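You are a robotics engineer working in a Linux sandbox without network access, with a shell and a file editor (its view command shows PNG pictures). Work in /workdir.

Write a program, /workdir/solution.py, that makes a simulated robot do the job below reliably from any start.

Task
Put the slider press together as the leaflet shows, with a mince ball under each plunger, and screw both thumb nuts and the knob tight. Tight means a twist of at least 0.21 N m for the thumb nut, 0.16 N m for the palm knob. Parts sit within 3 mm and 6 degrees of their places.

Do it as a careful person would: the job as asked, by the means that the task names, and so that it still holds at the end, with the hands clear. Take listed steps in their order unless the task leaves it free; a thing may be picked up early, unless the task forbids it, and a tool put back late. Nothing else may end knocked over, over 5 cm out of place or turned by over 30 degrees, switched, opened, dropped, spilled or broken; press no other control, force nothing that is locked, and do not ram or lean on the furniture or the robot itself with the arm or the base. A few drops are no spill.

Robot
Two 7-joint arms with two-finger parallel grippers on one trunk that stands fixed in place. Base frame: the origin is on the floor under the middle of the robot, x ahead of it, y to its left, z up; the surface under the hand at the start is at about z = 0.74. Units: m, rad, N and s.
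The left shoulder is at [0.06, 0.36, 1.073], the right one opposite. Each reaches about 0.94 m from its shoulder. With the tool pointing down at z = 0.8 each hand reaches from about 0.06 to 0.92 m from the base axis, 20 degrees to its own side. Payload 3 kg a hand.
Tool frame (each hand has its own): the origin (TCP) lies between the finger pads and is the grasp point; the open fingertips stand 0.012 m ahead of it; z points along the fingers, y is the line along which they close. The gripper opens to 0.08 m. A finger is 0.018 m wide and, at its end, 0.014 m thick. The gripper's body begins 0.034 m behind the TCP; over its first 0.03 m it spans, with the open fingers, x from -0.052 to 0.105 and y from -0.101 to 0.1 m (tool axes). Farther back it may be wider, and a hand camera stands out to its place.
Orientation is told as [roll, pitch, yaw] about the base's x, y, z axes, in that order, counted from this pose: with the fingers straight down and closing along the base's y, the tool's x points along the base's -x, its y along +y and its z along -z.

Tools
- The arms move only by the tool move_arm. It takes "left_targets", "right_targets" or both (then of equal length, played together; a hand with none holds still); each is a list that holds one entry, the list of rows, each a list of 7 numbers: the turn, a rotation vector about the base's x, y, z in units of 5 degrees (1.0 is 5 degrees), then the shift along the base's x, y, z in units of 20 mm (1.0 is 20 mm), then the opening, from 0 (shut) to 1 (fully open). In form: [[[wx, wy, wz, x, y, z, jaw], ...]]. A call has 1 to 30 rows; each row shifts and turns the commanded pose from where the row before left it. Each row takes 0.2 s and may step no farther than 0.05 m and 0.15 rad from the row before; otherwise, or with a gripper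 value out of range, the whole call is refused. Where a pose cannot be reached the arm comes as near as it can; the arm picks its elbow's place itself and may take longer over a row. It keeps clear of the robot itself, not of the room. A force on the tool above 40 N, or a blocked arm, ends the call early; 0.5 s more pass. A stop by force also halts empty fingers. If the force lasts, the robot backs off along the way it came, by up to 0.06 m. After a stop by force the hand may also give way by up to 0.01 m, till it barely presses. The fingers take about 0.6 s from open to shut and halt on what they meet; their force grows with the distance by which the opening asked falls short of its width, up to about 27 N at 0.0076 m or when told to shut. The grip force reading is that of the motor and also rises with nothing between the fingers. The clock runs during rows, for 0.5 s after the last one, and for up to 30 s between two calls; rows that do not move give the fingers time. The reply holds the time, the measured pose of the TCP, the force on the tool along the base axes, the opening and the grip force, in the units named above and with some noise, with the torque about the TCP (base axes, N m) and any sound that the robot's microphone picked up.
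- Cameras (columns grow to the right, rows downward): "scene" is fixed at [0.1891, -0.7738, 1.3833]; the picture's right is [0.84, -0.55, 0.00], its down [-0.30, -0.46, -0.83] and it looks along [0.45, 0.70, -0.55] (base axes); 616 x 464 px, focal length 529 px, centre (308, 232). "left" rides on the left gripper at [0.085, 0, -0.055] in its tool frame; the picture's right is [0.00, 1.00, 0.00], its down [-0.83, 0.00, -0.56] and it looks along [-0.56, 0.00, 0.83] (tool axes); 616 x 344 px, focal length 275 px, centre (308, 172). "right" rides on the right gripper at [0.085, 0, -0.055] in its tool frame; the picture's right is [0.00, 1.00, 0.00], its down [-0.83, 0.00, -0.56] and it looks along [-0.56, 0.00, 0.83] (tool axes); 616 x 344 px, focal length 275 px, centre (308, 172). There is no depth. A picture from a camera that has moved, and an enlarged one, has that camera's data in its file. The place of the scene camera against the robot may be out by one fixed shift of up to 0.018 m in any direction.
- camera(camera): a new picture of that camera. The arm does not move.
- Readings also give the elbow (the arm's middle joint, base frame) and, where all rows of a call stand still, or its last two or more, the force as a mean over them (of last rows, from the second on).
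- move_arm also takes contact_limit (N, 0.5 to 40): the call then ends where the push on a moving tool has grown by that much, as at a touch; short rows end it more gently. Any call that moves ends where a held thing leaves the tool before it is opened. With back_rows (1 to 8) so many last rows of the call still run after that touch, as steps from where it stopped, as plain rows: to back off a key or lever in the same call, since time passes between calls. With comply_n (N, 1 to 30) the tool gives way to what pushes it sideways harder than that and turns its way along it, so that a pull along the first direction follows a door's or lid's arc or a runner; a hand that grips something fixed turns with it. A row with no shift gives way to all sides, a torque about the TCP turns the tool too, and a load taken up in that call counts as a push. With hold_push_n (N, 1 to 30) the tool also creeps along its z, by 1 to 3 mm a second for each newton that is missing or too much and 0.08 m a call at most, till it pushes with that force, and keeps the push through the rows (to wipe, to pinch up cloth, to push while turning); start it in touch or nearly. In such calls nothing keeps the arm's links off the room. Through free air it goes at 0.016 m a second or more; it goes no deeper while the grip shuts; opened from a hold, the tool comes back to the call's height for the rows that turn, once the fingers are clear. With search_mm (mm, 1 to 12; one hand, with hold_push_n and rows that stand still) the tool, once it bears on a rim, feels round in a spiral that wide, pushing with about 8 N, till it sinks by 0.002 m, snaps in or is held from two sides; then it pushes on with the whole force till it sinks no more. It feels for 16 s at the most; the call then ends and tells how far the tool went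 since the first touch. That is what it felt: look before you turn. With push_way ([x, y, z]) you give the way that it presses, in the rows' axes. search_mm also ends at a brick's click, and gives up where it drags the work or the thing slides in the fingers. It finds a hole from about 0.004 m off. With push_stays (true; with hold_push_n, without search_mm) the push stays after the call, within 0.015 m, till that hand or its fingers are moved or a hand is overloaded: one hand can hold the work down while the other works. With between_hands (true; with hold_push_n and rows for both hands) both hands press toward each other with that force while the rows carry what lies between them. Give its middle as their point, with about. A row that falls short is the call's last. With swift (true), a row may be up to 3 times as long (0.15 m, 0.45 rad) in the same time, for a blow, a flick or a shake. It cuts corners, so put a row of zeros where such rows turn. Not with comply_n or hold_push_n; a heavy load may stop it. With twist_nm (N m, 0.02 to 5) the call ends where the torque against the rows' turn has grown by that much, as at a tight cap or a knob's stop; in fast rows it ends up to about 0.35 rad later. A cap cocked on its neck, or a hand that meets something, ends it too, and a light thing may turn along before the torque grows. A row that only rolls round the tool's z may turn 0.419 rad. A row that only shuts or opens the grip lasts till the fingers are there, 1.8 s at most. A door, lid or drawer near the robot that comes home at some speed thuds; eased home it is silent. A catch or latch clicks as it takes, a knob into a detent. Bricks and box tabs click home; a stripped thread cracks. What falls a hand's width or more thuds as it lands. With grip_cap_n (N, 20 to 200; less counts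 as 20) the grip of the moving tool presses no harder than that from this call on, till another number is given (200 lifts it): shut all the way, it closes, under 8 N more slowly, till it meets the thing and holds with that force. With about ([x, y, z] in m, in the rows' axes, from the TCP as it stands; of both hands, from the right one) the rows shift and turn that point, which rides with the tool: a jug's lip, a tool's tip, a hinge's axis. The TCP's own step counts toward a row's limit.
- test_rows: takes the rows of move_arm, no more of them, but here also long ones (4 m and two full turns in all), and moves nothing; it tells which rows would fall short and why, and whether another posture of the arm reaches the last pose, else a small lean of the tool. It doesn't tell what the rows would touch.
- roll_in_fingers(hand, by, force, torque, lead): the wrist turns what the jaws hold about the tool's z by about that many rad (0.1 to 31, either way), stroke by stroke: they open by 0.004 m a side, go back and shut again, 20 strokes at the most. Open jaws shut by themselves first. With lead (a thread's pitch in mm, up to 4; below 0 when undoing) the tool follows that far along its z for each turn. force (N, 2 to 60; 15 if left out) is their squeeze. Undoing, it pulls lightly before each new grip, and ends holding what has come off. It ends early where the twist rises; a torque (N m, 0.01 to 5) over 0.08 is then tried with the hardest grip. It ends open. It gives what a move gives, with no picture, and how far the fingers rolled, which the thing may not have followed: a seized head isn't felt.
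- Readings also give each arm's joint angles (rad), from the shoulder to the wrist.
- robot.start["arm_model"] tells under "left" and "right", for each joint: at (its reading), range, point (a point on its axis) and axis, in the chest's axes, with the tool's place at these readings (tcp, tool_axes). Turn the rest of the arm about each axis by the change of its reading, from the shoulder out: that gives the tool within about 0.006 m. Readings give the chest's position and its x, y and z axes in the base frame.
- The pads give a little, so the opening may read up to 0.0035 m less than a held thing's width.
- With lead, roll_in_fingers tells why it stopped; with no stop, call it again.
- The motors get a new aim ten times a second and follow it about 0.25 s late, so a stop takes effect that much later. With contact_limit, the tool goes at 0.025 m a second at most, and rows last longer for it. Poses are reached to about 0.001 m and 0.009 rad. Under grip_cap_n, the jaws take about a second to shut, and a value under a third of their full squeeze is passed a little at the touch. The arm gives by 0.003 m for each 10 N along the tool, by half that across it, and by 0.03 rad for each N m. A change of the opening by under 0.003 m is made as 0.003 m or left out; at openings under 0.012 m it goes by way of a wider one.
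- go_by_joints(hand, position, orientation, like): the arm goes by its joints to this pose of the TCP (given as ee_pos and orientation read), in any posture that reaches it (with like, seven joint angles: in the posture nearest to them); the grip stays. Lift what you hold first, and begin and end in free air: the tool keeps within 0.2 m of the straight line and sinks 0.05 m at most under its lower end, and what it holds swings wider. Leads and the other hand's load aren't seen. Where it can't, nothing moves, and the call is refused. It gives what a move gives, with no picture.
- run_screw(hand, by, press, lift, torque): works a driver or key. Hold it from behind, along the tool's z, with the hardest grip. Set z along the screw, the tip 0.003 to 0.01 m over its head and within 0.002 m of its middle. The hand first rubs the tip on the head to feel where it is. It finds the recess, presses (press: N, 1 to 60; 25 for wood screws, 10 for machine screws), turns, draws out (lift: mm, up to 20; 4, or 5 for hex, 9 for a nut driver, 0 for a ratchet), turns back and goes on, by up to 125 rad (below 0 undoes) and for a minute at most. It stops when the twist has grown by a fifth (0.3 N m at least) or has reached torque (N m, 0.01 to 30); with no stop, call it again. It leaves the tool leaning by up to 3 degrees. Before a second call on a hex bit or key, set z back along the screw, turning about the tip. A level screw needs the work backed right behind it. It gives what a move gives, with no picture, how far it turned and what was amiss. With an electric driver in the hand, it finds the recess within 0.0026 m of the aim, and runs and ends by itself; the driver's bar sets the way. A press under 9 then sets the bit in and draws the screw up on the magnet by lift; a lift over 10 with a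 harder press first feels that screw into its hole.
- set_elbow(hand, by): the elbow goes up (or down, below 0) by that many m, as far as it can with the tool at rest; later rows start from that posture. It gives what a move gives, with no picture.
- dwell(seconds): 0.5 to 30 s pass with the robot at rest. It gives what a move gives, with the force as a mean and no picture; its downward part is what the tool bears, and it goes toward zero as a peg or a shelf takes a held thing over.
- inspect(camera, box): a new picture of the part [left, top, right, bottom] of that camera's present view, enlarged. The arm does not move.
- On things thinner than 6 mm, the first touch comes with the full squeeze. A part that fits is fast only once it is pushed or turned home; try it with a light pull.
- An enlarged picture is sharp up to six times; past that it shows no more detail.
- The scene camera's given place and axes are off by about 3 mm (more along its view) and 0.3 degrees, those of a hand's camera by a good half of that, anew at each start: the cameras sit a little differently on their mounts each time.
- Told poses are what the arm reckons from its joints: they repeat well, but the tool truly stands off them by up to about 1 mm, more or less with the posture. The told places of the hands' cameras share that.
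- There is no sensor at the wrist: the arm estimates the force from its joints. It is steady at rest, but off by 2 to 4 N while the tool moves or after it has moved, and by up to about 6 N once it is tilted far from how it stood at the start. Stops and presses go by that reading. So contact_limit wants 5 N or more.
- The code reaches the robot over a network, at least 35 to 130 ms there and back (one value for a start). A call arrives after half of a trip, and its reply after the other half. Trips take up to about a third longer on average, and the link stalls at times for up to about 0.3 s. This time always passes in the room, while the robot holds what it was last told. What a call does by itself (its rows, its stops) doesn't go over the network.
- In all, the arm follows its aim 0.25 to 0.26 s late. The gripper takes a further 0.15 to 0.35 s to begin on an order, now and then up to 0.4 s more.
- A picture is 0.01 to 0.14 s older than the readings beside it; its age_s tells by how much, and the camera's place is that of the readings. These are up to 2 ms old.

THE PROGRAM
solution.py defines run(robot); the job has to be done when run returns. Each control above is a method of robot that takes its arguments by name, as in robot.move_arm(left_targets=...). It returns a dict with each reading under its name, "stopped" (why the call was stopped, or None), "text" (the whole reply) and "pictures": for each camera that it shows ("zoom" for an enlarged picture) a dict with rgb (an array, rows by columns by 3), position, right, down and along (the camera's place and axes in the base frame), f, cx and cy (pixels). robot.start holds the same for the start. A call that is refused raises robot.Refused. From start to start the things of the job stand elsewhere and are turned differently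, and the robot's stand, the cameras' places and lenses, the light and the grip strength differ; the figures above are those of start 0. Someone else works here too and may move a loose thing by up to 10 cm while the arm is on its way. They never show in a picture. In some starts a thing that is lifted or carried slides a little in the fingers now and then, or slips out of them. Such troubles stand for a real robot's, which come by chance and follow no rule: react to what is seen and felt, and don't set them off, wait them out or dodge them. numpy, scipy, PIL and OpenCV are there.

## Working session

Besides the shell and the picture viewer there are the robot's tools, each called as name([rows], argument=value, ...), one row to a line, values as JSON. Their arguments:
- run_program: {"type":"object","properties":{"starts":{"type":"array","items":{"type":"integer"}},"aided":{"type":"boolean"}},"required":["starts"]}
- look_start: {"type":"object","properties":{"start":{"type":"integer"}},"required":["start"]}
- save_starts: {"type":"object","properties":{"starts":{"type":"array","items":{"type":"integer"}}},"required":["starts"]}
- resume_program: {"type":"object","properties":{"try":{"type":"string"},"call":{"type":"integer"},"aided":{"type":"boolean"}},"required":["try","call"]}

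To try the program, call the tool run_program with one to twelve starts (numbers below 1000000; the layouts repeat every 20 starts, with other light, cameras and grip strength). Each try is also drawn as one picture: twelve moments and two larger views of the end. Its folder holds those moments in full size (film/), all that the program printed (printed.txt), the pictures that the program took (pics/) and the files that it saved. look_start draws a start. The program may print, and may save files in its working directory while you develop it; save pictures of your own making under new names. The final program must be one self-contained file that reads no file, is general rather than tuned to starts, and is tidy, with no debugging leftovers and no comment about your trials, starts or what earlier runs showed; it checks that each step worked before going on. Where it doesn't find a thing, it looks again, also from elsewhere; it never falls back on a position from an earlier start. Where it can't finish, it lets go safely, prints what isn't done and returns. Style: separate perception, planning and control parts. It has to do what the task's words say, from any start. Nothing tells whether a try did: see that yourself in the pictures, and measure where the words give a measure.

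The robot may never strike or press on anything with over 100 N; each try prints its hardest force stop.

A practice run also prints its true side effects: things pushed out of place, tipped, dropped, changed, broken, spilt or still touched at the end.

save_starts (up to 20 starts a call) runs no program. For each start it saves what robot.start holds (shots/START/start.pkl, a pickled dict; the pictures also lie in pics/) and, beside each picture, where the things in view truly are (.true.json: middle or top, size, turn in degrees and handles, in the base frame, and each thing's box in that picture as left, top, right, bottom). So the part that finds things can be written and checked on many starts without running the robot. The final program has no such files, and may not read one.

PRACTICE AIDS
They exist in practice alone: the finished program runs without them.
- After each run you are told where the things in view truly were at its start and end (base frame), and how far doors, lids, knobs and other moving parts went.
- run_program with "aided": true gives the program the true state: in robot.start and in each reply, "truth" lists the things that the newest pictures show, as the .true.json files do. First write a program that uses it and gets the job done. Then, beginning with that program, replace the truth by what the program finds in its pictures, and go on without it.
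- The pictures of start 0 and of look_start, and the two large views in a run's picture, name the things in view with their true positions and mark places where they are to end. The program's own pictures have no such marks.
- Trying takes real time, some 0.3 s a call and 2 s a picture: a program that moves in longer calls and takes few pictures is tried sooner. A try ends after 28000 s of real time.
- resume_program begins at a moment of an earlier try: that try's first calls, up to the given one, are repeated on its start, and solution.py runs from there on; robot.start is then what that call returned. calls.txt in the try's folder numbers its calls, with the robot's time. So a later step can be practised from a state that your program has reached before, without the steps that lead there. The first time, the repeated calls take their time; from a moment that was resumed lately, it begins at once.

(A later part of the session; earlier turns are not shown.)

```bash
cd /workdir && cat src/10_head.py src/20_shapes.py src/30_parts.py
```

```text
"""Puts the slider press together as its leaflet shows.

The file has five parts: the models of the parts and of the hand, perception, planning,
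control, and the job's steps. Units are m, rad, N and s unless a name or a note says otherwise.
"""
import copy
from dataclasses import dataclass, replace
from functools import cached_property
from itertools import permutations

import cv2
import numpy as np
from scipy import ndimage
from scipy.spatial.transform import Rotation

MM = 0.001
DEG = np.pi / 180
UP = np.array([0.0, 0.0, 1.0])
HANDS = ("left", "right")


# ======================================================================================
# Geometry
# ======================================================================================

def unit(v):
    v = np.asarray(v, float)
    return v / np.maximum(np.linalg.norm(v, axis=-1, keepdims=True), 1e-12)


def turn(rotvec):
    return Rotation.from_rotvec(np.asarray(rotvec, float)).as_matrix()


def rotvec_of(matrix):
    return Rotation.from_matrix(matrix).as_rotvec()


def wrap(angle, period=2 * np.pi):
    return (angle + period / 2) % period - period / 2


def heading(angle):
    return np.array([np.cos(angle), np.sin(angle), 0.0])


def shortest_turn(a, b):
    """The rotation that takes direction a to direction b."""
    axis = np.cross(a, b)
    if np.linalg.norm(axis) < 1e-9:
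        axis = np.cross(a, [0.6, 0.8, 0.0] if abs(a[2]) > 0.5 else UP)
    return turn(unit(axis) * np.arccos(np.clip(np.dot(a, b), -1, 1)))


class Pose:
    """A place p and a rotation R."""

    def __init__(self, p=(0.0, 0.0, 0.0), R=None):
        self.p = np.array(p, float)
        self.R = np.eye(3) if R is None else np.array(R, float)

    def __matmul__(self, other):
        return Pose(self.p + self.R @ other.p, self.R @ other.R)

    def inverse(self):
        return Pose(-self.R.T @ self.p, self.R.T)

    def apply(self, points):
        return np.asarray(points, float) @ self.R.T + self.p

    def local(self, points):
        return (np.asarray(points, float) - self.p) @ self.R

    def shifted(self, by):
        return Pose(self.p + by, self.R)

    def raised(self, by):
        return self.shifted(by * UP)

    def at_height(self, z):
        return Pose([self.p[0], self.p[1], z], self.R)

    def twisted(self, twist):
        """Shifted by twist[:3] and turned about its own origin by twist[3:], in outer axes."""
        return Pose(self.p + twist[:3], turn(twist[3:]) @ self.R)

    @property
    def axis(self):
        return self.R[:, 2]

    @property
    def yaw(self):
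        return np.arctan2(self.R[1, 0], self.R[0, 0])

    @property
    def tilt(self):
        return np.arccos(np.clip(self.R[2, 2], -1, 1))


def upright(x, y, z, yaw=0.0):
    return Pose([x, y, z], turn(yaw * UP))


def distance(a, b, arm_length=0.1):
    """How far apart two poses are; their turn counts as the way of a point that far out."""
    return np.linalg.norm(a.p - b.p) + arm_length * np.linalg.norm(rotvec_of(a.R @ b.R.T))

# ======================================================================================
# Models: shapes that can tell where their edges show, from the leaflet's parts
# ======================================================================================

EDGE_STEP = 1.2 * MM
CLOUD_STEP = 7 * MM
SKIN = 0.2 * MM


def line_edge(a, b, step=EDGE_STEP):
    a, b = np.asarray(a, float), np.asarray(b, float)
    count = max(2, int(np.linalg.norm(b - a) / step))
    share = (np.arange(count)[:, None] + 0.5) / count
    return a + share * (b - a), np.tile(unit(b - a), (count, 1))


def circle_edge(radius, z, centre=(0.0, 0.0), step=EDGE_STEP, least=24):
    angle = np.linspace(0, 2 * np.pi, max(least, int(2 * np.pi * radius / step)), endpoint=False)
    c, s = np.cos(angle), np.sin(angle)
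    return (np.stack([centre[0] + radius * c, centre[1] + radius * s, z + 0 * c], 1),
            np.stack([-s, c, 0 * c], 1))


def joined(edges):
    edges = list(edges) + [(np.zeros((0, 3)), np.zeros((0, 3)))]
    return np.vstack([e[0] for e in edges]), np.vstack([e[1] for e in edges])


class Lathe:
    """A turned part. Its outline runs (radius, height) in mm, up the outside and down the bore.

    creases lists the outline's corners that show as circles, smooth those that are rounded off.
    """
    CELL = 0.1 * MM

    def __init__(self, outline, creases=(), smooth=(), rim=True):
        self.outline = np.array(outline, float) * MM
        self.creases = [self.outline[i] for i in creases]
        self.radius, self.height = self.outline.max(0)
        self.rim = rim
        both_sides = np.vstack([self.outline, self.outline[::-1] * [-1, 1]])
        self.pad = int(self.radius / self.CELL) + 4
        section = np.zeros((int(self.height / self.CELL) + 8, 2 * self.pad), np.uint8)
        for half in np.split(both_sides, 2):
            cv2.fillPoly(section, [np.round(half / self.CELL + [self.pad, 4]).astype(np.int32)], 1)
        self.section = cv2.erode(section, np.ones((5, 5), np.uint8))[:, self.pad:] > 0
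        self.samples, self.normals = self._sample_outline(smooth)

    def _sample_outline(self, smooth):
        """Points of the outline with their normals' angles: along its sides and round its corners."""
        sides = np.diff(self.outline, axis=0)
        angles = np.arctan2(-sides[:, 0], sides[:, 1])
        samples = []
        for i, (start, side) in enumerate(zip(self.outline, sides)):
            count = max(2, int(np.linalg.norm(side) / (0.15 * MM)))
            samples += [(*(start + side * (k + 0.5) / count), angles[i]) for k in range(count)]
            if i and i in smooth:
                samples += [(*start, angle) for angle in np.arange(angles[i - 1], angles[i], 0.25 * DEG)]
        samples = np.array([s for s in samples if np.cos(s[2]) > 0.01])
        return samples[:, :2], np.stack([np.cos(samples[:, 2]), np.sin(samples[:, 2])], 1)

    def contains(self, points):
        column = np.round(np.hypot(points[..., 0], points[..., 1]) / self.CELL).astype(int)
        row = np.round(points[..., 2] / self.CELL).astype(int) + 4
        rows, columns = self.section.shape
        return self.section[np.clip(row, 0, rows - 1), np.clip(column, 0, columns - 1)]

    def bounds(self):
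        return np.array([[-self.radius, -self.radius, 0], [self.radius, self.radius, self.height]])

    def cloud(self):
        lengths = np.concatenate([[0], np.cumsum(np.linalg.norm(np.diff(self.outline, axis=0), axis=1))])
        corners = np.unique(np.round(lengths / (3 * MM)), return_index=True)[1]
        stations = np.concatenate([lengths[corners], np.arange(CLOUD_STEP / 2, lengths[-1], CLOUD_STEP)])
        levels = np.stack([np.interp(stations, lengths, column) for column in self.outline.T], 1)
        return np.vstack([circle_edge(r, z, step=CLOUD_STEP, least=10)[0] for r, z in levels])

    def edges(self, eye):
        circles = [circle_edge(r, z) for r, z in self.creases]
        return joined(circles + ([self._rim(eye)] if self.rim else []))

    def _rim(self, eye):
        """Where the eye's rays graze the surface."""
        (r, z), (nr, nz) = self.samples.T, self.normals.T
        cosine = (r + nz / nr * (z - eye[2])) / max(np.hypot(eye[0], eye[1]), 1e-6)
        keep = np.tile(np.abs(cosine) < 1, 2)
        half = np.arccos(np.clip(cosine, -1, 1))
        angle = (np.arctan2(eye[1], eye[0]) + np.concatenate([half, -half]))[keep]
        r, z, nr, nz = (np.tile(v, 2)[keep] for v in (r, z, nr, nz))
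        points = np.stack([r * np.cos(angle), r * np.sin(angle), z], 1)
        normals = np.stack([nr * np.cos(angle), nr * np.sin(angle), nz], 1)
        spread = np.unique(np.round(points / EDGE_STEP), axis=0, return_index=True)[1]
        return points[spread], unit(np.cross(normals, points - eye))[spread]


class Slab:
    """A flat block (sizes in mm) with holes along its middle line; its top face's edges show."""

    def __init__(self, length, width, height, holes=(), hole_radius=0.0):
        self.half = np.array([length, width]) * MM / 2
        self.height = height * MM
        self.holes = [x * MM for x in holes]
        self.hole_radius = hole_radius * MM

    def contains(self, points):
        inside = np.all(np.abs(points[..., :2]) < self.half - SKIN, -1)
        return inside & (points[..., 2] > SKIN) & (points[..., 2] < self.height - SKIN)

    def bounds(self):
        return np.array([[*-self.half, 0], [*self.half, self.height]])

    def cloud(self):
        x, y = (np.linspace(-h, h, int(2 * h / CLOUD_STEP) + 2) for h in self.half)
        return np.array([[a, b, self.height] for a in x for b in y])

    def edges(self, eye):
        corners = [[*(self.half * s), self.height] for s in ((1, 1), (-1, 1), (-1, -1), (1, -1))]
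        return joined([line_edge(corners[i - 1], corners[i], 2.5 * EDGE_STEP) for i in range(4)]
                      + [circle_edge(self.hole_radius, self.height, (x, 0), EDGE_STEP / 2)
                         for x in self.holes])


class Coil:
    """A wire (sizes in mm) wound round the z axis; rise gives its height after so many turns."""

    def __init__(self, radius, wire, rise):
        turns, heights = np.array(rise, float).T
        angle = np.arange(0, turns[-1], 1.5 * EDGE_STEP / (2 * np.pi * radius * MM)) * 2 * np.pi
        self.line = np.stack([radius * np.cos(angle), radius * np.sin(angle),
                              np.interp(angle / (2 * np.pi), turns, heights)], 1) * MM
        self.tangents = unit(np.gradient(self.line, axis=0))
        self.wire = wire * MM / 2
        self.envelope = rod(radius + wire / 2, heights[-1] + wire / 2)

    def contains(self, points):
        return self.envelope.contains(points)

    def bounds(self):
        return self.envelope.bounds()

    def cloud(self):
        return self.envelope.cloud()

    def edges(self, eye):
        rays = unit(self.line - eye)
        beside = self.wire * unit(np.cross(self.tangents, rays))
        points, tangents = joined((self.line + side * beside, self.tangents) for side in (1, -1))
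        rays = unit(points - eye)
        reach = rays @ (self.line - eye).T
        miss = np.sum((self.line - eye) ** 2, 1) - reach ** 2
        ahead = reach < np.linalg.norm(points - eye, axis=1, keepdims=True) - 2 * self.wire
        seen = ~np.any(ahead & (miss < (1.1 * self.wire) ** 2), 1)
        return points[seen], tangents[seen]


def box_corners(bounds):
    return np.array([[x, y, z] for x in bounds[:, 0] for y in bounds[:, 1] for z in bounds[:, 2]])


def ray_meets(shape, points, eye):
    """Which of the rays from the points to the eye pass through the shape (all in its frame)."""
    low, high = shape.bounds()
    way = unit(eye - points)
    way = np.where(np.abs(way) < 1e-9, 1e-9, way)
    a, b = (low - points) / way, (high - points) / way
    near, far = np.maximum(np.minimum(a, b).max(1), 0), np.maximum(a, b).min(1)
    crossing = np.flatnonzero(far > near)
    meets = np.zeros(len(points), bool)
    if len(crossing):
        along = np.linspace(near[crossing], far[crossing], 48, axis=1)
        probes = points[crossing, None] + along[..., None] * way[crossing, None]
        meets[crossing] = shape.contains(probes).any(1)
    return meets


class Body:
    """Shapes fixed to one another, each at its offset."""

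    def __init__(self, members):
        self.members = [(shape, np.array(offset, float)) for shape, offset in members]

    def shifted(self, by):
        return Body([(shape, offset + by) for shape, offset in self.members])

    @cached_property
    def cloud(self):
        """Points all over the surface, for keeping clear of it."""
        return np.vstack([shape.cloud() + offset for shape, offset in self.members])

    def hides(self, points, eye, own_edges=False):
        """Which points the body hides. A coil sorts out its own edges, and hides all else."""
        hidden = np.zeros(len(points), bool)
        for shape, offset in self.members:
            if not (own_edges and isinstance(shape, Coil)):
                hidden |= ray_meets(shape, points - offset, eye - offset)
        return hidden

    def visible_edges(self, eye):
        found = [(shape.edges(eye - offset), offset) for shape, offset in self.members]
        points, tangents = joined((p + offset, t) for (p, t), offset in found)
        seen = ~self.hides(points, eye, own_edges=True)
        return points[seen], tangents[seen]


def alone(shape):
    return Body([(shape, (0, 0, 0))])


def rod(radius, height):
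    return Lathe([(0, 0), (radius, 0), (radius, height - 0.8), (radius - 0.8, height), (0, height)], creases=(2, 3))



@dataclass(eq=False)
class Kind:
    """A kind of part. The fingers take it where it is width wide, the TCP hold above its foot."""
    name: str
    body: Body
    height: float
    width: float = 0.0
    hold: float = 0.0
    round: bool = False


@dataclass(eq=False)
class Thing:
    kind: Kind
    pose: Pose

    @property
    def middle(self):
        return self.pose.apply(self.kind.height / 2 * UP)

    def cloud(self):
        return self.pose.apply(self.kind.body.cloud)


def part(name, shape, width, hold):
    return Kind(name, alone(shape), shape.bounds()[1, 2], width * MM, hold * MM, round=True)


TABLE_Z = 0.74
BASE_TOP = 18 * MM
SEAT_PITCH = 80 * MM
POST_X = 135 * MM
BAR_FOOT = 116 * MM

SEAT = Lathe([(23.1, 0), (26.3, 0), (26.3, 2.5), (25.8, 3), (23.9, 3), (23.1, 2.2), (23.1, 0)],
             creases=(2, 3, 4, 5), rim=False)
POST = Lathe([(0, 0), (5, 0), (5, 119), (4, 120), (4, 136.2), (3.2, 137), (0, 137)], creases=(4, 5))
STUD = rod(4, 12)
BASE = Kind("base", Body([(Slab(320, 100, 16), (0, 0, 0))]
                         + [(SEAT, (k * SEAT_PITCH, 0, BASE_TOP)) for k in (-1, 0, 1)]
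                         + [(POST, (k * POST_X, 0, BASE_TOP)) for k in (-1, 1)]), 155 * MM)
DISC = part("lifter disc", width=52.6, hold=16.5, shape=Lathe(
    [(0, 0), (22.3, 0), (22.3, 3), (26.3, 3), (26.3, 11), (25.3, 12), (0, 12)], creases=(3, 4, 5)))
RING = part("mould ring", width=60, hold=58, shape=Lathe(
    [(27, 0), (30, 0), (30, 66), (27, 66), (27, 0)], creases=(1, 2, 3)))
BALL = part("mince ball", width=41, hold=27, shape=Lathe(
    [(20.5 * np.sin(a), 20.5 - 20.5 * np.cos(a)) for a in np.linspace(0, np.pi, 25)], smooth=range(25)))
PLUNGER = part("plunger", width=18, hold=34, shape=Lathe(
    [(0, 0), (25, 0), (26, 1), (26, 11), (25, 12), (9, 12), (9, 40), (8, 41), (0, 41)], creases=(2, 3, 4, 6, 7)))
SPRING = part("spring", width=24, hold=99, shape=Coil(
    9.7, 3.9, [(0, 2.8), (0.25, 3.2), (1, 6.4), (9, 91.6), (9.75, 94.8), (10, 95.2)]))
BAR = Kind("press bar", Body([(Slab(310, 36, 14, holes=(-135, 135), hole_radius=9), (0, 0, 0)),
                              (STUD, (0, 0, 14 * MM))]), 14 * MM, width=36 * MM, hold=14.5 * MM)
BUSH = part("guide bush", width=28, hold=25, shape=Lathe(
    [(5.4, 0), (7.4, 0), (8.4, 1), (8.4, 12), (13.3, 12), (14, 12.7), (14, 20.3), (13.3, 21), (6.2, 21),
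     (5.4, 20.2), (5.4, 0)], creases=(2, 5, 6, 7, 8, 9)))
NUT = part("thumb nut", width=31.3, hold=16, shape=Lathe(
    [(4.2, 0), (10, 0), (10, 5), (14.9, 5), (15.7, 5.8), (15.7, 16.2), (14.9, 17), (5, 17), (4.2, 16.2), (4.2, 0)],
    creases=(1, 4, 5, 6, 7, 8)))
KNOB = part("palm knob", width=44, hold=33, shape=Lathe(
    [(0, 0), (12, 0), (12, 13), (22, 25), (22, 36), (20.8, 38.4), (18.3, 40.2), (12, 42.6), (0, 44)],
    creases=(1,), smooth=range(3, 8)))

PARTS = {DISC: 3, RING: 3, BALL: 3, PLUNGER: 3, SPRING: 2, BAR: 1, BUSH: 2, NUT: 2, KNOB: 1}

PLATE = Kind("plate", alone(Lathe([(0, 0), (65, 0), (96, 12), (96, 14), (80, 10), (65, 5), (0, 5)])), 14 * MM)
STAND = Kind("peg stand", Body([(Slab(130, 44, 8), (0, 0, 0))]
                               + [(rod(7, 32), (k * 40 * MM, 0, 8 * MM)) for k in (-1, 1)]), 40 * MM)
LEAFLET_WIDTH, LEAFLET_BACK, LEAFLET_HEIGHT = 0.42, 0.15, 0.265
CAMERA_PLACE = np.array([0.085, 0.0, -0.055])


def rest_height(point, props):
    """The height of what a thing at this point stands on."""
    for prop in props:
        x, y, _ = prop.pose.local(point)
        if prop.kind is STAND and abs(x) < 0.068 and abs(y) < 0.025:
            return TABLE_Z + 8 * MM
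        if prop.kind is PLATE and np.hypot(x, y) < 0.095:
            return TABLE_Z + np.interp(np.hypot(x, y), [0.065, 0.095], [5 * MM, 14 * MM])
    return TABLE_Z


def finger_hulls(gap):
    """Convex pieces, in the tool's frame, that together cover the fingers with a small margin."""
    pad = box_corners(np.array([[-11, -2, -8], [11, 16.5, 14]]))
    shank = np.vstack([box_corners(np.array([[-12, 8, -9], [12, 18, -5]])),
                       box_corners(np.array([[-13, 14, -36], [13, 30, -26]]))])
    return [(piece * MM + [0, gap / 2, 0]) * [1, side, 1] for piece in (pad, shank) for side in (1, -1)]
```

```bash
cd /workdir && cat src/40_edges.py src/50_survey.py
```

```text
# ======================================================================================
# Perception: pictures, and fitting a model's edges to them
# ======================================================================================

def camera_pose(picture):
    """The camera's pose; its R has the columns right, down and along."""
    axes = np.stack([picture["right"], picture["down"], picture["along"]], 1)
    return Pose(picture["position"], Rotation.from_matrix(axes).as_matrix())


class View:
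    """One picture from a hand's camera, with the poses of the camera and of the tool."""

    def __init__(self, picture, hand, mount, gap, correction):
        self.told = camera_pose(picture)
        self.camera = self.told @ correction
        self.f = float(picture["f"])
        self.centre = np.array([picture["cx"], picture["cy"]], float) - 0.5
        self.rgb = np.asarray(picture["rgb"])
        self.hand, self.tool = hand, self.told @ mount.inverse()
        self.covered = np.zeros(self.rgb.shape[:2], np.uint8)
        self.around, self._tones = [], {}
        for hull in finger_hulls(gap):
            self.cover(self.tool.apply(hull))

    @property
    def eye(self):
        return self.camera.p

    def project(self, points):
        """Pixel indices and depths of points."""
        local = self.camera.local(points)
        return self.centre + self.f * local[..., :2] / np.maximum(local[..., 2:], 0.01), local[..., 2]

    def rays(self, pixels):
        flat = (np.asarray(pixels, float) - self.centre) / self.f
        return np.concatenate([flat, np.ones(flat.shape[:-1] + (1,))], -1) @ self.camera.R.T

    def on_plane(self, pixels, z):
        rays = self.rays(pixels)
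        return self.eye + rays * (z - self.eye[2]) / np.minimum(rays[..., 2:], -1e-3)

    def cover(self, points):
        """Marks what lies behind the convex hull of these points as hidden."""
        outline = cv2.convexHull(np.clip(np.round(self.project(points)[0]), -8000, 8000).astype(np.int32))
        cv2.fillConvexPoly(self.covered, outline, 1)

    def behind(self, thing):
        """The same view with the thing in the way."""
        view = copy.copy(self)
        view.covered = self.covered.copy()
        for shape, offset in thing.kind.body.members:
            points = thing.pose.apply(shape.cloud() + offset)
            points = points[self.project(points)[1] > 0.01]
            view.cover(points + 1.5 * MM * unit(points - thing.middle))
        return view

    def among(self, things):
        """The same view with these things known to stand about."""
        view = copy.copy(self)
        view.around = things
        return view

    def unhidden(self, points):
        hidden = np.zeros(len(points), bool)
        for thing in self.around:
            hidden |= thing.kind.body.hides(thing.pose.local(points), thing.pose.local(self.eye))
        return ~hidden

    def shows(self, pixels, border=2):
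        height, width = self.covered.shape
        u, v = np.moveaxis(np.round(pixels).astype(int), -1, 0)
        inside = (u >= border) & (u < width - border) & (v >= border) & (v < height - border)
        return inside & (self.covered[np.clip(v, 0, height - 1), np.clip(u, 0, width - 1)] == 0)

    def tones(self, blur):
        """The picture on a scale where an edge in the shade counts nearly as one in the light."""
        if blur not in self._tones:
            smooth = cv2.GaussianBlur(self.rgb.astype(np.float32), (0, 0), blur)
            self._tones[blur] = np.log(smooth + 25)
        return self._tones[blur]


def sample(image, pixels, how=cv2.INTER_LINEAR):
    pixels = pixels.astype(np.float32)
    return cv2.remap(image, pixels[..., 0], pixels[..., 1], how, borderMode=cv2.BORDER_REPLICATE)


class EdgeHits:
    """For each visible edge point of a body: the picture's edges across it, within reach.

    offsets are in m at the point's depth, and slopes tells how a point's shift changes them.
    """
    KEPT = 6
    HALF_STRENGTH = 0.035

    def __init__(self, view, body, pose, reach):
        points, tangents = body.visible_edges(pose.local(view.eye))
        points, tangents = pose.apply(points), tangents @ pose.R.T
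        pixels, depths = view.project(points)
        seen = view.shows(pixels) & (depths > 0.03) & view.unhidden(points)
        self.view, self.points = view, points[seen]
        self.pixels, depths, tangents = pixels[seen], depths[seen], tangents[seen]
        along = unit(view.project(self.points + 1e-5 * tangents)[0] - self.pixels)
        self.across = np.stack([-along[:, 1], along[:, 0]], 1)
        self.pixel_size = depths / view.f
        lean = np.sum(self.across * (self.pixels - view.centre), 1) / view.f
        self.slopes = np.column_stack([self.across, -lean]) @ view.camera.R.T
        self.offsets = self.strengths = np.zeros((0, self.KEPT))
        if len(self.points):
            self._search(along, reach)

    def _search(self, along, reach):
        size = np.median(self.pixel_size)
        span = int(np.clip(reach / size, 4, 90))
        steps = np.arange(-span, span + 0.25, 0.5)
        lines = self.pixels[:, None] + steps[None, :, None] * self.across[:, None]
        tones = self.view.tones(0.8)
        beside = np.clip(0.3 * MM / size, 0.7, 2.0) * along[:, None]
        profile = sum(sample(tones, lines + k * beside, cv2.INTER_CUBIC) for k in (-1, 0, 1)) / 3
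        slope = np.sqrt(np.mean((profile[:, 2:] - profile[:, :-2]) ** 2, -1))
        before, middle, after = slope[:, :-2], slope[:, 1:-1], slope[:, 2:]
        peak = (middle > before) & (middle >= after) & self.view.shows(lines[:, 2:-2], 1)
        fine = 0.25 * (before - after) / np.minimum(before - 2 * middle + after, -1e-9)
        strength = np.where(peak, middle ** 2 / (middle ** 2 + self.HALF_STRENGTH ** 2), 0)
        strength *= 0.7 + 0.3 * middle / (middle.max(1, keepdims=True) + 1e-9)
        best = np.argsort(-strength, 1)[:, :self.KEPT]
        offsets = steps[2:-2] + np.clip(fine, -0.25, 0.25)
        self.offsets = np.take_along_axis(offsets, best, 1) * self.pixel_size[:, None]
        self.strengths = np.take_along_axis(strength, best, 1)

    def twist_slopes(self, origin):
        """How the offsets change with a twist (shift, turn) of the body about origin."""
        return np.hstack([self.slopes, np.cross(self.points - origin, self.slopes)])


def best_shift(hits, slopes, reach):
    """The shift along two directions at which most edge points meet an edge, and its score."""
    offsets, strengths = (np.vstack([getattr(h, n) for h in hits]) for n in ("offsets", "strengths"))
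    thin = slice(None, None, max(1, len(slopes) // 250))
    width = max(reach / 10, np.median(np.concatenate([h.pixel_size for h in hits])) * 0.7)
    line = np.arange(-reach, reach + 1e-9, width)
    grid = np.stack(np.meshgrid(line, line), -1).reshape(-1, 2)
    misses = offsets[None, thin] - (grid @ slopes[thin].T)[..., None]
    scores = (strengths[thin] * np.exp(-0.5 * (misses / width) ** 2)).max(2).mean(1)
    return grid[np.argmax(scores)]


def solve_edges(hits, slopes, spreads, past, widths):
    """Robust least squares for the parameters' step; each width narrows the choice of edges.

    spreads are the parameters' prior spreads and past how far they have gone already.
    Returns the step and the share of the edge points that then lie on an edge.
    """
    offsets, strengths = (np.vstack([getattr(h, n) for h in hits]) for n in ("offsets", "strengths"))
    grain = np.concatenate([h.pixel_size for h in hits])
    rows, step = np.arange(len(slopes)), np.zeros(len(spreads))
    for width in widths:
        width = np.maximum(width, 0.6 * grain)
        for _ in range(3):
            misses = offsets - (slopes @ step)[:, None]
            fits = strengths * np.exp(-0.5 * (misses / width[:, None]) ** 2)
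            choice = fits.argmax(1)
            weights = fits[rows, choice] / (3 * width) ** 2
            normal = slopes.T @ (weights[:, None] * slopes) + np.diag(spreads ** -2.0)
            pull = slopes.T @ (weights * offsets[rows, choice]) - past / spreads ** 2
            step = np.linalg.solve(normal, pull)
    near = np.abs(offsets - (slopes @ step)[:, None]) < np.maximum(0.35 * MM, grain)[:, None]
    return step, float(np.mean((strengths * near).max(1)))


@dataclass
class Fit:
    pose: Pose
    support: float
    count: int


SLIDE = np.eye(6)[:2]
SLIDE_AND_LIFT = np.eye(6)[:3]
SLIDE_AND_YAW = np.eye(6)[[0, 1, 5]]


def fit_body(views, body, pose, twists=SLIDE, spreads=None, reach=4 * MM):
    """Moves the body by the given twists till its edges lie on the pictures' edges.

    The first two twists are searched over the whole reach first.
    """
    twists = np.asarray(twists, float)
    spreads = np.full(len(twists), 0.05) if spreads is None else np.asarray(spreads, float)
    past, support = np.zeros(len(twists)), 0.0
    for stage, (span, widths) in enumerate([(1.5 * reach, None),
                                            (max(reach / 2, 2 * MM), [0.8 * MM, 0.5 * MM, 0.3 * MM]),
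                                            (1.2 * MM, [0.3 * MM, 0.2 * MM, 0.12 * MM])]):
        hits = [EdgeHits(view, body, pose, span) for view in views]
        slopes = np.vstack([np.zeros((0, 6))] + [h.twist_slopes(pose.p) for h in hits]) @ twists.T
        if len(slopes) < 15:
            return Fit(pose, 0.0, len(slopes))
        if stage == 0:
            step = np.concatenate([best_shift(hits, slopes[:, :2], reach), np.zeros(len(twists) - 2)])
        else:
            step, support = solve_edges(hits, slopes, spreads, past, widths)
        past += step
        pose = pose.twisted(step @ twists)
    return Fit(pose, support, len(slopes))


def calibrate(views, body, pose):
    """Finds how the camera sits on its mount, from views of one upright body from several sides.

    Returns the camera's correction and the body's fit.
    """
    twists = np.eye(6)[[0, 1, 2, 5]]
    spreads = np.array([0.05, 0.05, 1 * MM, 0.3] + [2 * MM] * 3 + [0.2 * DEG] * 3)
    poses = [fit_body([view], body, pose, SLIDE_AND_YAW, reach=8 * MM).pose for view in views]
    past, correction, support = np.zeros(10), Pose(), 0.0
    for widths in (None, [0.5 * MM, 0.3 * MM], [0.3 * MM, 0.15 * MM]):
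        hits = [EdgeHits(view, body, pose if widths else own, 2 * MM) for view, own in zip(views, poses)]
        if widths is None:
            for h, own in zip(hits, poses):
                moved = own.apply(pose.local(h.points)) - h.points
                h.offsets = h.offsets * 0 + np.sum(h.slopes * moved, 1)[:, None]
        slopes = np.vstack([np.hstack([h.twist_slopes(pose.p) @ twists.T,
                                       -h.twist_slopes(h.view.eye) @ np.kron(np.eye(2), h.view.camera.R)])
                            for h in hits])
        step, support = solve_edges(hits, slopes, spreads, past, widths or [5 * MM, 1 * MM])
        past += step
        pose = pose.twisted(step[:4] @ twists)
        correction = correction @ Pose(step[4:7], turn(step[7:]))
        for view in views:
            view.camera = view.told @ correction
    return correction, Fit(pose, support, len(slopes))


# ======================================================================================
# Perception: colours, and a map of the table from several pictures
# ======================================================================================

# ln(red / green) and ln(blue / green), less the same for the table's green.
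TINTS = {"green": (0.0, 0.0), "grey": (0.13, 0.15), "purple": (0.5, 0.85),
         "warm": (0.55, -0.33), "brass": (0.42, -1.0), "wood": (0.72, -0.62)}


class Colours:
    """A picture's pixels sorted by material; the table sets the scale for colour and light."""

    def __init__(self, view):
        self.view = view
        logs = np.log(cv2.GaussianBlur(view.rgb.astype(np.float32), (0, 0), 0.9) + 4)
        logs -= self._table_colour(logs)
        tint = logs[..., [0, 2]] - logs[..., 1:2]
        nearest = np.argmin([np.sum((tint - t) ** 2, -1) for t in np.float32(list(TINTS.values()))], 0)
        self.layers = {name: nearest == i for i, name in enumerate(TINTS)}
        green, grey = self.layers["green"], self.layers["grey"]
        light = logs.mean(-1)
        light -= self._spread(light, green & (view.covered == 0))
        sharp = view.tones(0.6).mean(-1)
        slope = np.hypot(cv2.Sobel(sharp, -1, 1, 0), cv2.Sobel(sharp, -1, 0, 1)) / 8
        self.layers.update(white=grey & (light > 0.3), black=(grey | green) & (light < -0.55),
                           steel=grey & (light > -0.5), warm=self.layers["warm"] | self.layers["wood"],
                           light=light, busy=np.clip(slope / 0.08, 0, 1) * (grey | green))

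    def _table_colour(self, logs):
        height, width = logs.shape[:2]
        pixels = np.stack(np.meshgrid(np.arange(0, width, 3), np.arange(0, height, 3)), -1).reshape(-1, 2)
        x, y, _ = self.view.on_plane(pixels, TABLE_Z).T
        pixels = pixels[(x > 0.28) & (x < 0.95) & (np.abs(y) < 0.6) & self.view.shows(pixels)]
        colours = logs[pixels[:, 1], pixels[:, 0]] if len(pixels) > 50 else logs.reshape(-1, 3)
        greenness = colours[:, 1] - 0.8 * colours[:, 0] - 0.2 * colours[:, 2]
        return np.median(colours[greenness > np.percentile(greenness, 60)], 0)

    @staticmethod
    def _spread(values, where):
        """The values' broad mean over the chosen pixels, round each pixel."""
        size = values.shape[::-1]
        small = [cv2.resize(np.float32(m), (size[0] // 8, size[1] // 8), interpolation=cv2.INTER_AREA)
                 for m in (values * where, where)]
        total, weight = (cv2.GaussianBlur(m, (0, 0), 4) for m in small)
        return cv2.resize(total / (weight + 0.01), size)


def kernel(inner, outer, cell):
    """Averages over a ring."""
    line = np.arange(-np.ceil(outer / cell), np.ceil(outer / cell) + 1) * cell
    radius = np.hypot(*np.meshgrid(line, line))
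    ring = np.clip((outer - radius) / cell + 0.5, 0, 1) * np.clip((radius - inner) / cell + 0.5 + (inner == 0), 0, 1)
    return np.float32(ring / ring.sum())


def patch_kernel(boxes, yaw, cell):
    """Averages over rectangles (along from, to, across from, to; in mm) turned by yaw."""
    boxes = np.array(boxes, float) * MM
    size = np.ceil(np.hypot(np.abs(boxes[:, :2]).max(), np.abs(boxes[:, 2:]).max()) / cell)
    x, y = np.meshgrid(*[np.arange(-size, size + 1) * cell] * 2, indexing="ij")
    along, across = x * np.cos(yaw) + y * np.sin(yaw), y * np.cos(yaw) - x * np.sin(yaw)
    total = sum(np.clip(np.minimum(along - a, b - along) / cell + 0.5, 0, 1)
                * np.clip(np.minimum(across - c, d - across) / cell + 0.5, 0, 1) for a, b, c, d in boxes)
    return np.float32(total / total.sum())


class TableMap:
    """What the pictures show at each spot of a level plane, averaged over the pictures."""
    CELL = 2 * MM

    def __init__(self, views, low=(0.14, -0.80), high=(1.10, 0.76)):
        self.colours = [Colours(view) for view in views]
        self.low = np.array(low)
        lines = [np.arange(a, b, self.CELL) for a, b in zip(low, high)]
        self.xy = np.stack(np.meshgrid(*lines, indexing="ij"), -1)
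        self._plane = (None, None)

    def _sight(self, height):
        if self._plane[0] != height:
            points = np.dstack([self.xy, np.full(self.xy.shape[:2], TABLE_Z + height)])
            sights = []
            for colours in self.colours:
                view = colours.view
                pixels, depths = view.project(points)
                steep = (view.eye[2] - TABLE_Z - height) / np.linalg.norm(points - view.eye, axis=-1)
                sights.append((np.float32(pixels), np.float32(view.shows(pixels) * (depths > 0.05) * steep ** 3)))
            self._plane = (height, sights)
        return self._plane[1]

    def layer(self, name, height):
        sights = self._sight(height)
        total = sum(sample(np.float32(c.layers[name]), pixels) * weight
                    for c, (pixels, weight) in zip(self.colours, sights))
        return total / (sum(weight for _, weight in sights) + 0.01)

    def ring_mean(self, layer, inner, outer):
        return cv2.filter2D(layer, -1, kernel(inner * MM, outer * MM, self.CELL))

    def spot(self, name, height, inside, outside):
        """High where a round patch of the material lies with none of it around (sizes in mm)."""
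        layer = self.layer(name, height * MM)
        return self.ring_mean(layer, *inside) - self.ring_mean(layer, *outside)

    def pattern(self, layer, inside, outside, yaws):
        """The same for a pattern of rectangles, in its best direction: scores and directions."""
        best, best_yaws = np.full(layer.shape, -9, np.float32), np.zeros(layer.shape)
        for yaw in yaws:
            score = sum(sign * cv2.filter2D(layer, -1, patch_kernel(boxes, yaw, self.CELL))
                        for sign, boxes in ((1, inside), (-1, outside)))
            best_yaws[score > best] = yaw
            best = np.maximum(best, score)
        return best, best_yaws

    def strip(self, layer, length, width, rim, step=6):
        a, b = length / 2, width / 2
        around = [(-a - rim, a + rim, b, b + rim), (-a - rim, a + rim, -b - rim, -b),
                  (a, a + rim, -b, b), (-a - rim, -a, -b, b)]
        return self.pattern(layer, [(-a, a, -b, b)], around, np.arange(-90, 90, step) * DEG)

    def peaks(self, score, least, apart, count):
        """The best spots as (place, score, cell), no two nearer than apart."""
        score, found = score.copy(), []
        while len(found) < count and score.max() > least:
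            cell = np.unravel_index(np.argmax(score), score.shape)
            found.append((self.xy[cell], float(score[cell]), cell))
            score[np.linalg.norm(self.xy - self.xy[cell], axis=-1) < apart] = -9
        return found
```

```bash
cd /workdir && cat src/55_finding.py src/58_measuring.py
```

```text
@dataclass
class Room:
    """What stands still: the table's top (its middle and half sizes) and the leaflet's foot."""
    table: Pose
    half: np.ndarray
    leaflet: Pose

    def is_open(self, xy, margin=0.012):
        """Which spots lie on the table, and not under or behind the leaflet."""
        def local(pose):
            return (xy - pose.p[:2]) @ pose.R[:2, :2]

        area = np.all(np.abs(local(self.table)) < self.half - margin, -1)
        if self.leaflet is not None:
            back, aside = np.moveaxis(local(self.leaflet), -1, 0)
            area &= (back < -0.005) | (np.abs(aside) > LEAFLET_WIDTH / 2 + 0.005)
        return area


def find_room(table_map):
    green = table_map.layer("green", 0.0)
    patches, _ = ndimage.label(cv2.erode(np.uint8(green > 0.6), np.ones((7, 7), np.uint8)))
    top = patches == np.argmax(np.bincount(patches.ravel())[1:]) + 1
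    middle, size, angle = cv2.minAreaRect(np.float32(table_map.xy[top]))
    yaw = wrap(angle * DEG, np.pi / 2)
    size = np.array(size if abs(wrap(angle * DEG - yaw, np.pi)) < 0.1 else size[::-1])
    room = Room(upright(*middle, TABLE_Z, yaw), size / 2 + 3 * table_map.CELL, None)
    half = LEAFLET_WIDTH / MM / 2
    score, yaws = table_map.pattern(
        1 - green, [(0, 60, -half, half)],
        [(-20, 0, -half, half), (0, 50, half, half + 60), (0, 50, -half - 60, -half)], np.arange(-45, 46, 2.5) * DEG)
    for place, _, cell in table_map.peaks(score * room.is_open(table_map.xy, 0.05), 0.55, 1, 1):
        room.leaflet = upright(*place, TABLE_Z, yaws[cell])
    return room


def turning(axis, about, pose):
    """The twist that turns the pose about a line through the point."""
    return np.concatenate([np.cross(axis, pose.p - about), axis])


def fit_part(views, thing, reach, lift=1.2 * MM, spins=1, tilt=0.0):
    """Fits a thing that rests on something; lift and tilt tell how far off these may be.

    A spring's wire only fits at the right spin about its axis, so that many spins are tried.
    """
    kind, pose = thing.kind, thing.pose
    twists, spreads = list(SLIDE_AND_LIFT), [0.05, 0.05, lift]
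    lying = abs(pose.axis[2]) < 0.9
    if lying or not kind.round:
        twists.append(turning(UP, thing.middle, pose))
        spreads.append(0.2)
    if lying:
        twists.append(turning(unit(np.cross(UP, pose.axis)), thing.middle, pose))
        spreads.append(0.1)
    elif tilt:
        twists += [turning(axis, thing.middle, pose) for axis in np.eye(3)[:2]]
        spreads += [tilt, tilt]
    if kind is SPRING:
        twists.append(turning(pose.axis, pose.p, pose))
        spreads.append(0.6)
    starts = [pose @ upright(0, 0, 0, 2 * np.pi * k / spins) for k in range(spins if kind is SPRING else 1)]
    return max((fit_body(views, kind.body, start, twists, spreads, reach) for start in starts),
               key=lambda fit: fit.support)


class Finder:
    """Lists the things that a map shows: colours suggest them and their edges bear them out."""

    def __init__(self, views, room=None):
        self.views, self.map = views, TableMap(views)
        self.room = room or find_room(self.map)
        self.area = self.room.is_open(self.map.xy)
        self.props = []
        self.props = [prop for kind in (PLATE, STAND) for cue in self._cues(kind)
                      for prop in self._suggestions(kind, cue, 1)]

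    def leave_out(self, thing, margin=0.010):
        outline = cv2.convexHull(np.float32((thing.cloud()[:, :2] - self.map.low) / self.map.CELL))
        patch = cv2.fillConvexPoly(np.zeros(self.area.shape, np.uint8), np.int32(outline[:, 0, ::-1]), 1)
        self.area &= ndimage.distance_transform_edt(patch == 0) * self.map.CELL > margin

    def find(self, kind, count):
        doubtful = kind in (NUT, SPRING)
        found = []
        for cue in self._cues(kind) if count else ():
            fits = [self._fit(thing) for thing in self._suggestions(kind, cue, count - len(found) + 2 * doubtful)]
            for fit in sorted(fits, key=lambda fit: -fit.support)[:count - len(found)]:
                if fit.support > (0.43 if doubtful else 0.25):
                    found.append(Thing(kind, fit.pose))
                    self.leave_out(found[-1])
            if len(found) == count:
                break
        return found

    def _fit(self, thing):
        views = sorted((v for v in self.views if v.shows(v.project(thing.middle)[0], 10)),
                       key=lambda v: np.linalg.norm(v.eye - thing.middle))
        views = [v for v in views if v.hand == views[0].hand][:3]
        fit = fit_part(views, thing, 7 * MM, spins=5)
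        return replace(fit, pose=fit.pose.at_height(thing.pose.p[2])) if thing.pose.tilt < 1 * DEG else fit

    def _suggestions(self, kind, cue, count):
        score, yaws, least, rest = cue
        apart = max(0.04, 0.9 * np.ptp(kind.body.cloud[:, 0]))
        peaks = self.map.peaks(np.where(self.area, score, -9), least, apart, count)
        return [Thing(kind, upright(*place, rest_height([*place, 0], self.props), yaws[cell]) @ rest)
                for place, _, cell in peaks]

    def _cues(self, kind):
        """For each way that the kind may rest: scores, directions, the least score, the pose."""
        m, standing, any_yaw = self.map, Pose(), np.zeros(self.area.shape)
        if kind.name == BASE.name:
            yield *m.strip(m.layer("black", 0.016), 320, 100, 15, step=3), 0.3, standing
        elif kind is BAR:
            yield *m.strip(m.layer("steel", 0.014), 310, 36, 12, step=3), 0.45, standing
        elif kind is STAND:
            yield *m.strip(m.layer("warm", 0.008), 130, 44, 12), 0.55, standing
        elif kind is PLATE:
            yield m.spot("steel", 12, (0, 90), (100, 115)), any_yaw, 0.6, standing
        elif kind is DISC:
            yield m.spot("white", 12, (0, 24), (30, 38)), any_yaw, 0.6, standing
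        elif kind is PLUNGER:
            yield m.spot("purple", 12, (0, 24), (31, 38)), any_yaw, 0.4, standing
        elif kind is BALL:
            yield m.spot("warm", 22, (0, 18), (28, 36)), any_yaw, 0.6, standing
        elif kind is KNOB:
            spot, light = m.spot("warm", 28, (0, 19), (29, 37)), m.ring_mean(m.layer("light", 0.028), 0, 14)
            yield np.where(spot > 0.75, spot - light, 0), any_yaw, 0.95, standing
        elif kind is BUSH:
            yield m.spot("brass", 21, (5, 13), (19, 25)), any_yaw, 0.3, standing
        elif kind is NUT:
            yield m.spot("black", 17, (0, 15), (21, 28)), any_yaw, 0.4, standing
        elif kind is RING:
            steel, light = m.layer("steel", 0.066), m.layer("light", 0.066)
            rim = m.ring_mean(steel, 27.5, 29.5) - m.ring_mean(steel, 33, 37)
            hollow = m.ring_mean(light, 27.5, 29.5) - m.ring_mean(light, 18, 24)
            yield np.minimum(rim, 1.5 * hollow), any_yaw, 0.3, standing
        elif kind is SPRING:
            column = np.min([m.spot("busy", z, (0, 12), (18, 30)) for z in (20, 40, 60, 80, 92)], 0)
            yield column, any_yaw, 0.26, standing
            busy = m.ring_mean(m.layer("busy", 0.015), 0, 4)
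            solid = cv2.erode(busy, np.uint8(kernel(0, 6 * MM, m.CELL) > 0))
            yield *m.strip(solid, 86, 12, 14), 0.12, Pose([-0.049, 0, 0.012], turn([0, np.pi / 2, 0]))


def find_all(finder, wanted):
    """The loose parts, as many of each kind as wanted."""
    order = (BAR, DISC, PLUNGER, RING, BUSH, KNOB, BALL, NUT, SPRING)
    return [thing for kind in order for thing in finder.find(kind, wanted.get(kind, 0))]


# ======================================================================================
# Perception: what is known of the table, of the press and of a part in the fingers
# ======================================================================================

@dataclass
class Scene:
    """The base's pose, the things that stand about, and the places that are filled."""
    room: Room
    base: Pose
    props: list
    loose: list
    done: list

    def fitted(self):
        return [Thing(place.kind, place.pose(self.base)) for place in self.done]

    def things(self):
        return [Thing(BASE, self.base)] + self.props + self.loose + self.fitted()

    def neighbours(self, thing):
        """What may hide the thing from a camera close by."""
        return [other for other in self.things() if other is not thing
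                and (not other.kind.round or np.linalg.norm(other.middle - thing.middle) < 0.17)]

    def without(self, thing):
        return replace(self, loose=[other for other in self.loose if other is not thing])


def press_with(places):
    """The base and the parts on it as one thing, but for the springs, whose spin is not known."""
    members = [(shape, offset + [place.x, 0, place.foot]) for place in places if place.kind is not SPRING
               for shape, offset in place.kind.body.members]
    return replace(BASE, body=Body(BASE.body.members + members))


def motion_between(kind, before, after):
    """The motion that takes a part from one pose to another, without a round part's spin."""
    R = shortest_turn(before.axis, after.axis) if kind.round else after.R @ before.R.T
    return Pose(after.p - R @ before.p, R)


@dataclass
class Load:
    """A part in the fingers: its pose in the tool's frame, and how the camera saw it there."""
    kind: Kind
    grip: Pose
    gap: float
    seen: Fit = None

    def carried(self, tool):
        return Thing(self.kind, tool @ self.grip)

    def tool_for(self, pose):
        return pose @ self.grip.inverse()

    def follow(self, fit):
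        """Takes over a slide that a new fit shows; tells whether there was one."""
        grip = motion_between(self.kind, self.seen.pose, fit.pose) @ self.grip
        slid = distance(grip, self.grip, 0.02) > 1.2 * MM
        if slid:
            self.grip, self.seen = grip, fit
        return slid


def fit_held(view, kind, grip, may_have_slid=True):
    """The fit of a held part, with its pose in the tool's frame.

    One picture tells the part's distance and pitch less well, so they are only fitted for a slide.
    """
    tool = view.tool
    pose = tool @ grip
    sight = unit(Thing(kind, pose).middle - view.eye)
    across = tool.R[:, 1]
    free = [([*np.cross(across, sight), 0, 0, 0], 0.05), ([*across, 0, 0, 0], 0.05),
            (turning(tool.R[:, 0], tool.p, pose), 1 * DEG)]
    if may_have_slid:
        free += [([*sight, 0, 0, 0], 3 * MM), (turning(across, tool.p, pose), 5 * DEG)]
    if kind is SPRING:
        free.append((turning(pose.axis, pose.p, pose), 0.3))
    if kind is BAR:
        free.append((turning(tool.axis, tool.p, pose), 1 * DEG))
    fit = fit_body([view], kind.body, pose, *zip(*free), reach=(5 if may_have_slid else 2.5) * MM)
    return replace(fit, pose=tool.inverse() @ fit.pose)


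def landmark(place, base):
    """What a part is lined up with: its shapes on the base, and the corners of what to look at."""
    if place.kind in (DISC, RING):
        body, extent = BASE.body, [[-50, -50, 16], [50, 50, 20]]
    elif place.kind is BAR:
        body, extent = BASE.body, [[-160, -50, 0], [160, 50, 155]]
    elif place.kind in (BALL, PLUNGER):
        body, extent = RING.body.shifted([place.x, 0, BASE_TOP]), [[-30, -30, 50], [30, 30, 84]]
    elif place.kind is KNOB:
        body, extent = BAR.body.shifted([0, 0, BAR_FOOT]), [[-25, -20, 125], [25, 20, 142]]
    else:
        body, extent = alone(POST).shifted([place.x, 0, BASE_TOP]), [[-15, -15, 110], [15, 15, 155]]
    return body, base.apply(box_corners(np.array(extent) * MM) + [place.x, 0, 0])


def fit_landmark(views, body, base):
    """Where the base would stand, going by these shapes on it alone."""
    twists = np.eye(6)[[0, 1, 2, 5] if body is BASE.body else [0, 1, 2]]
    return fit_body(views, body, base, twists, [0.05, 0.05, 1.5 * MM, 2 * DEG][:len(twists)], 6 * MM)


def shows_mince(view, point):
    """Whether the picture has the colour of mince round the point."""
    pixel, depth = view.project(point)
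    half = int(5 * MM * view.f / depth)
    u, v = np.round(pixel).astype(int)
    patch = view.rgb[max(v - half, 0):v + half + 1, max(u - half, 0):u + half + 1].reshape(-1, 3).astype(float)
    return len(patch) > 0 and np.mean(patch[:, 0] > 1.3 * patch[:, 2] + 4) > 0.6
```

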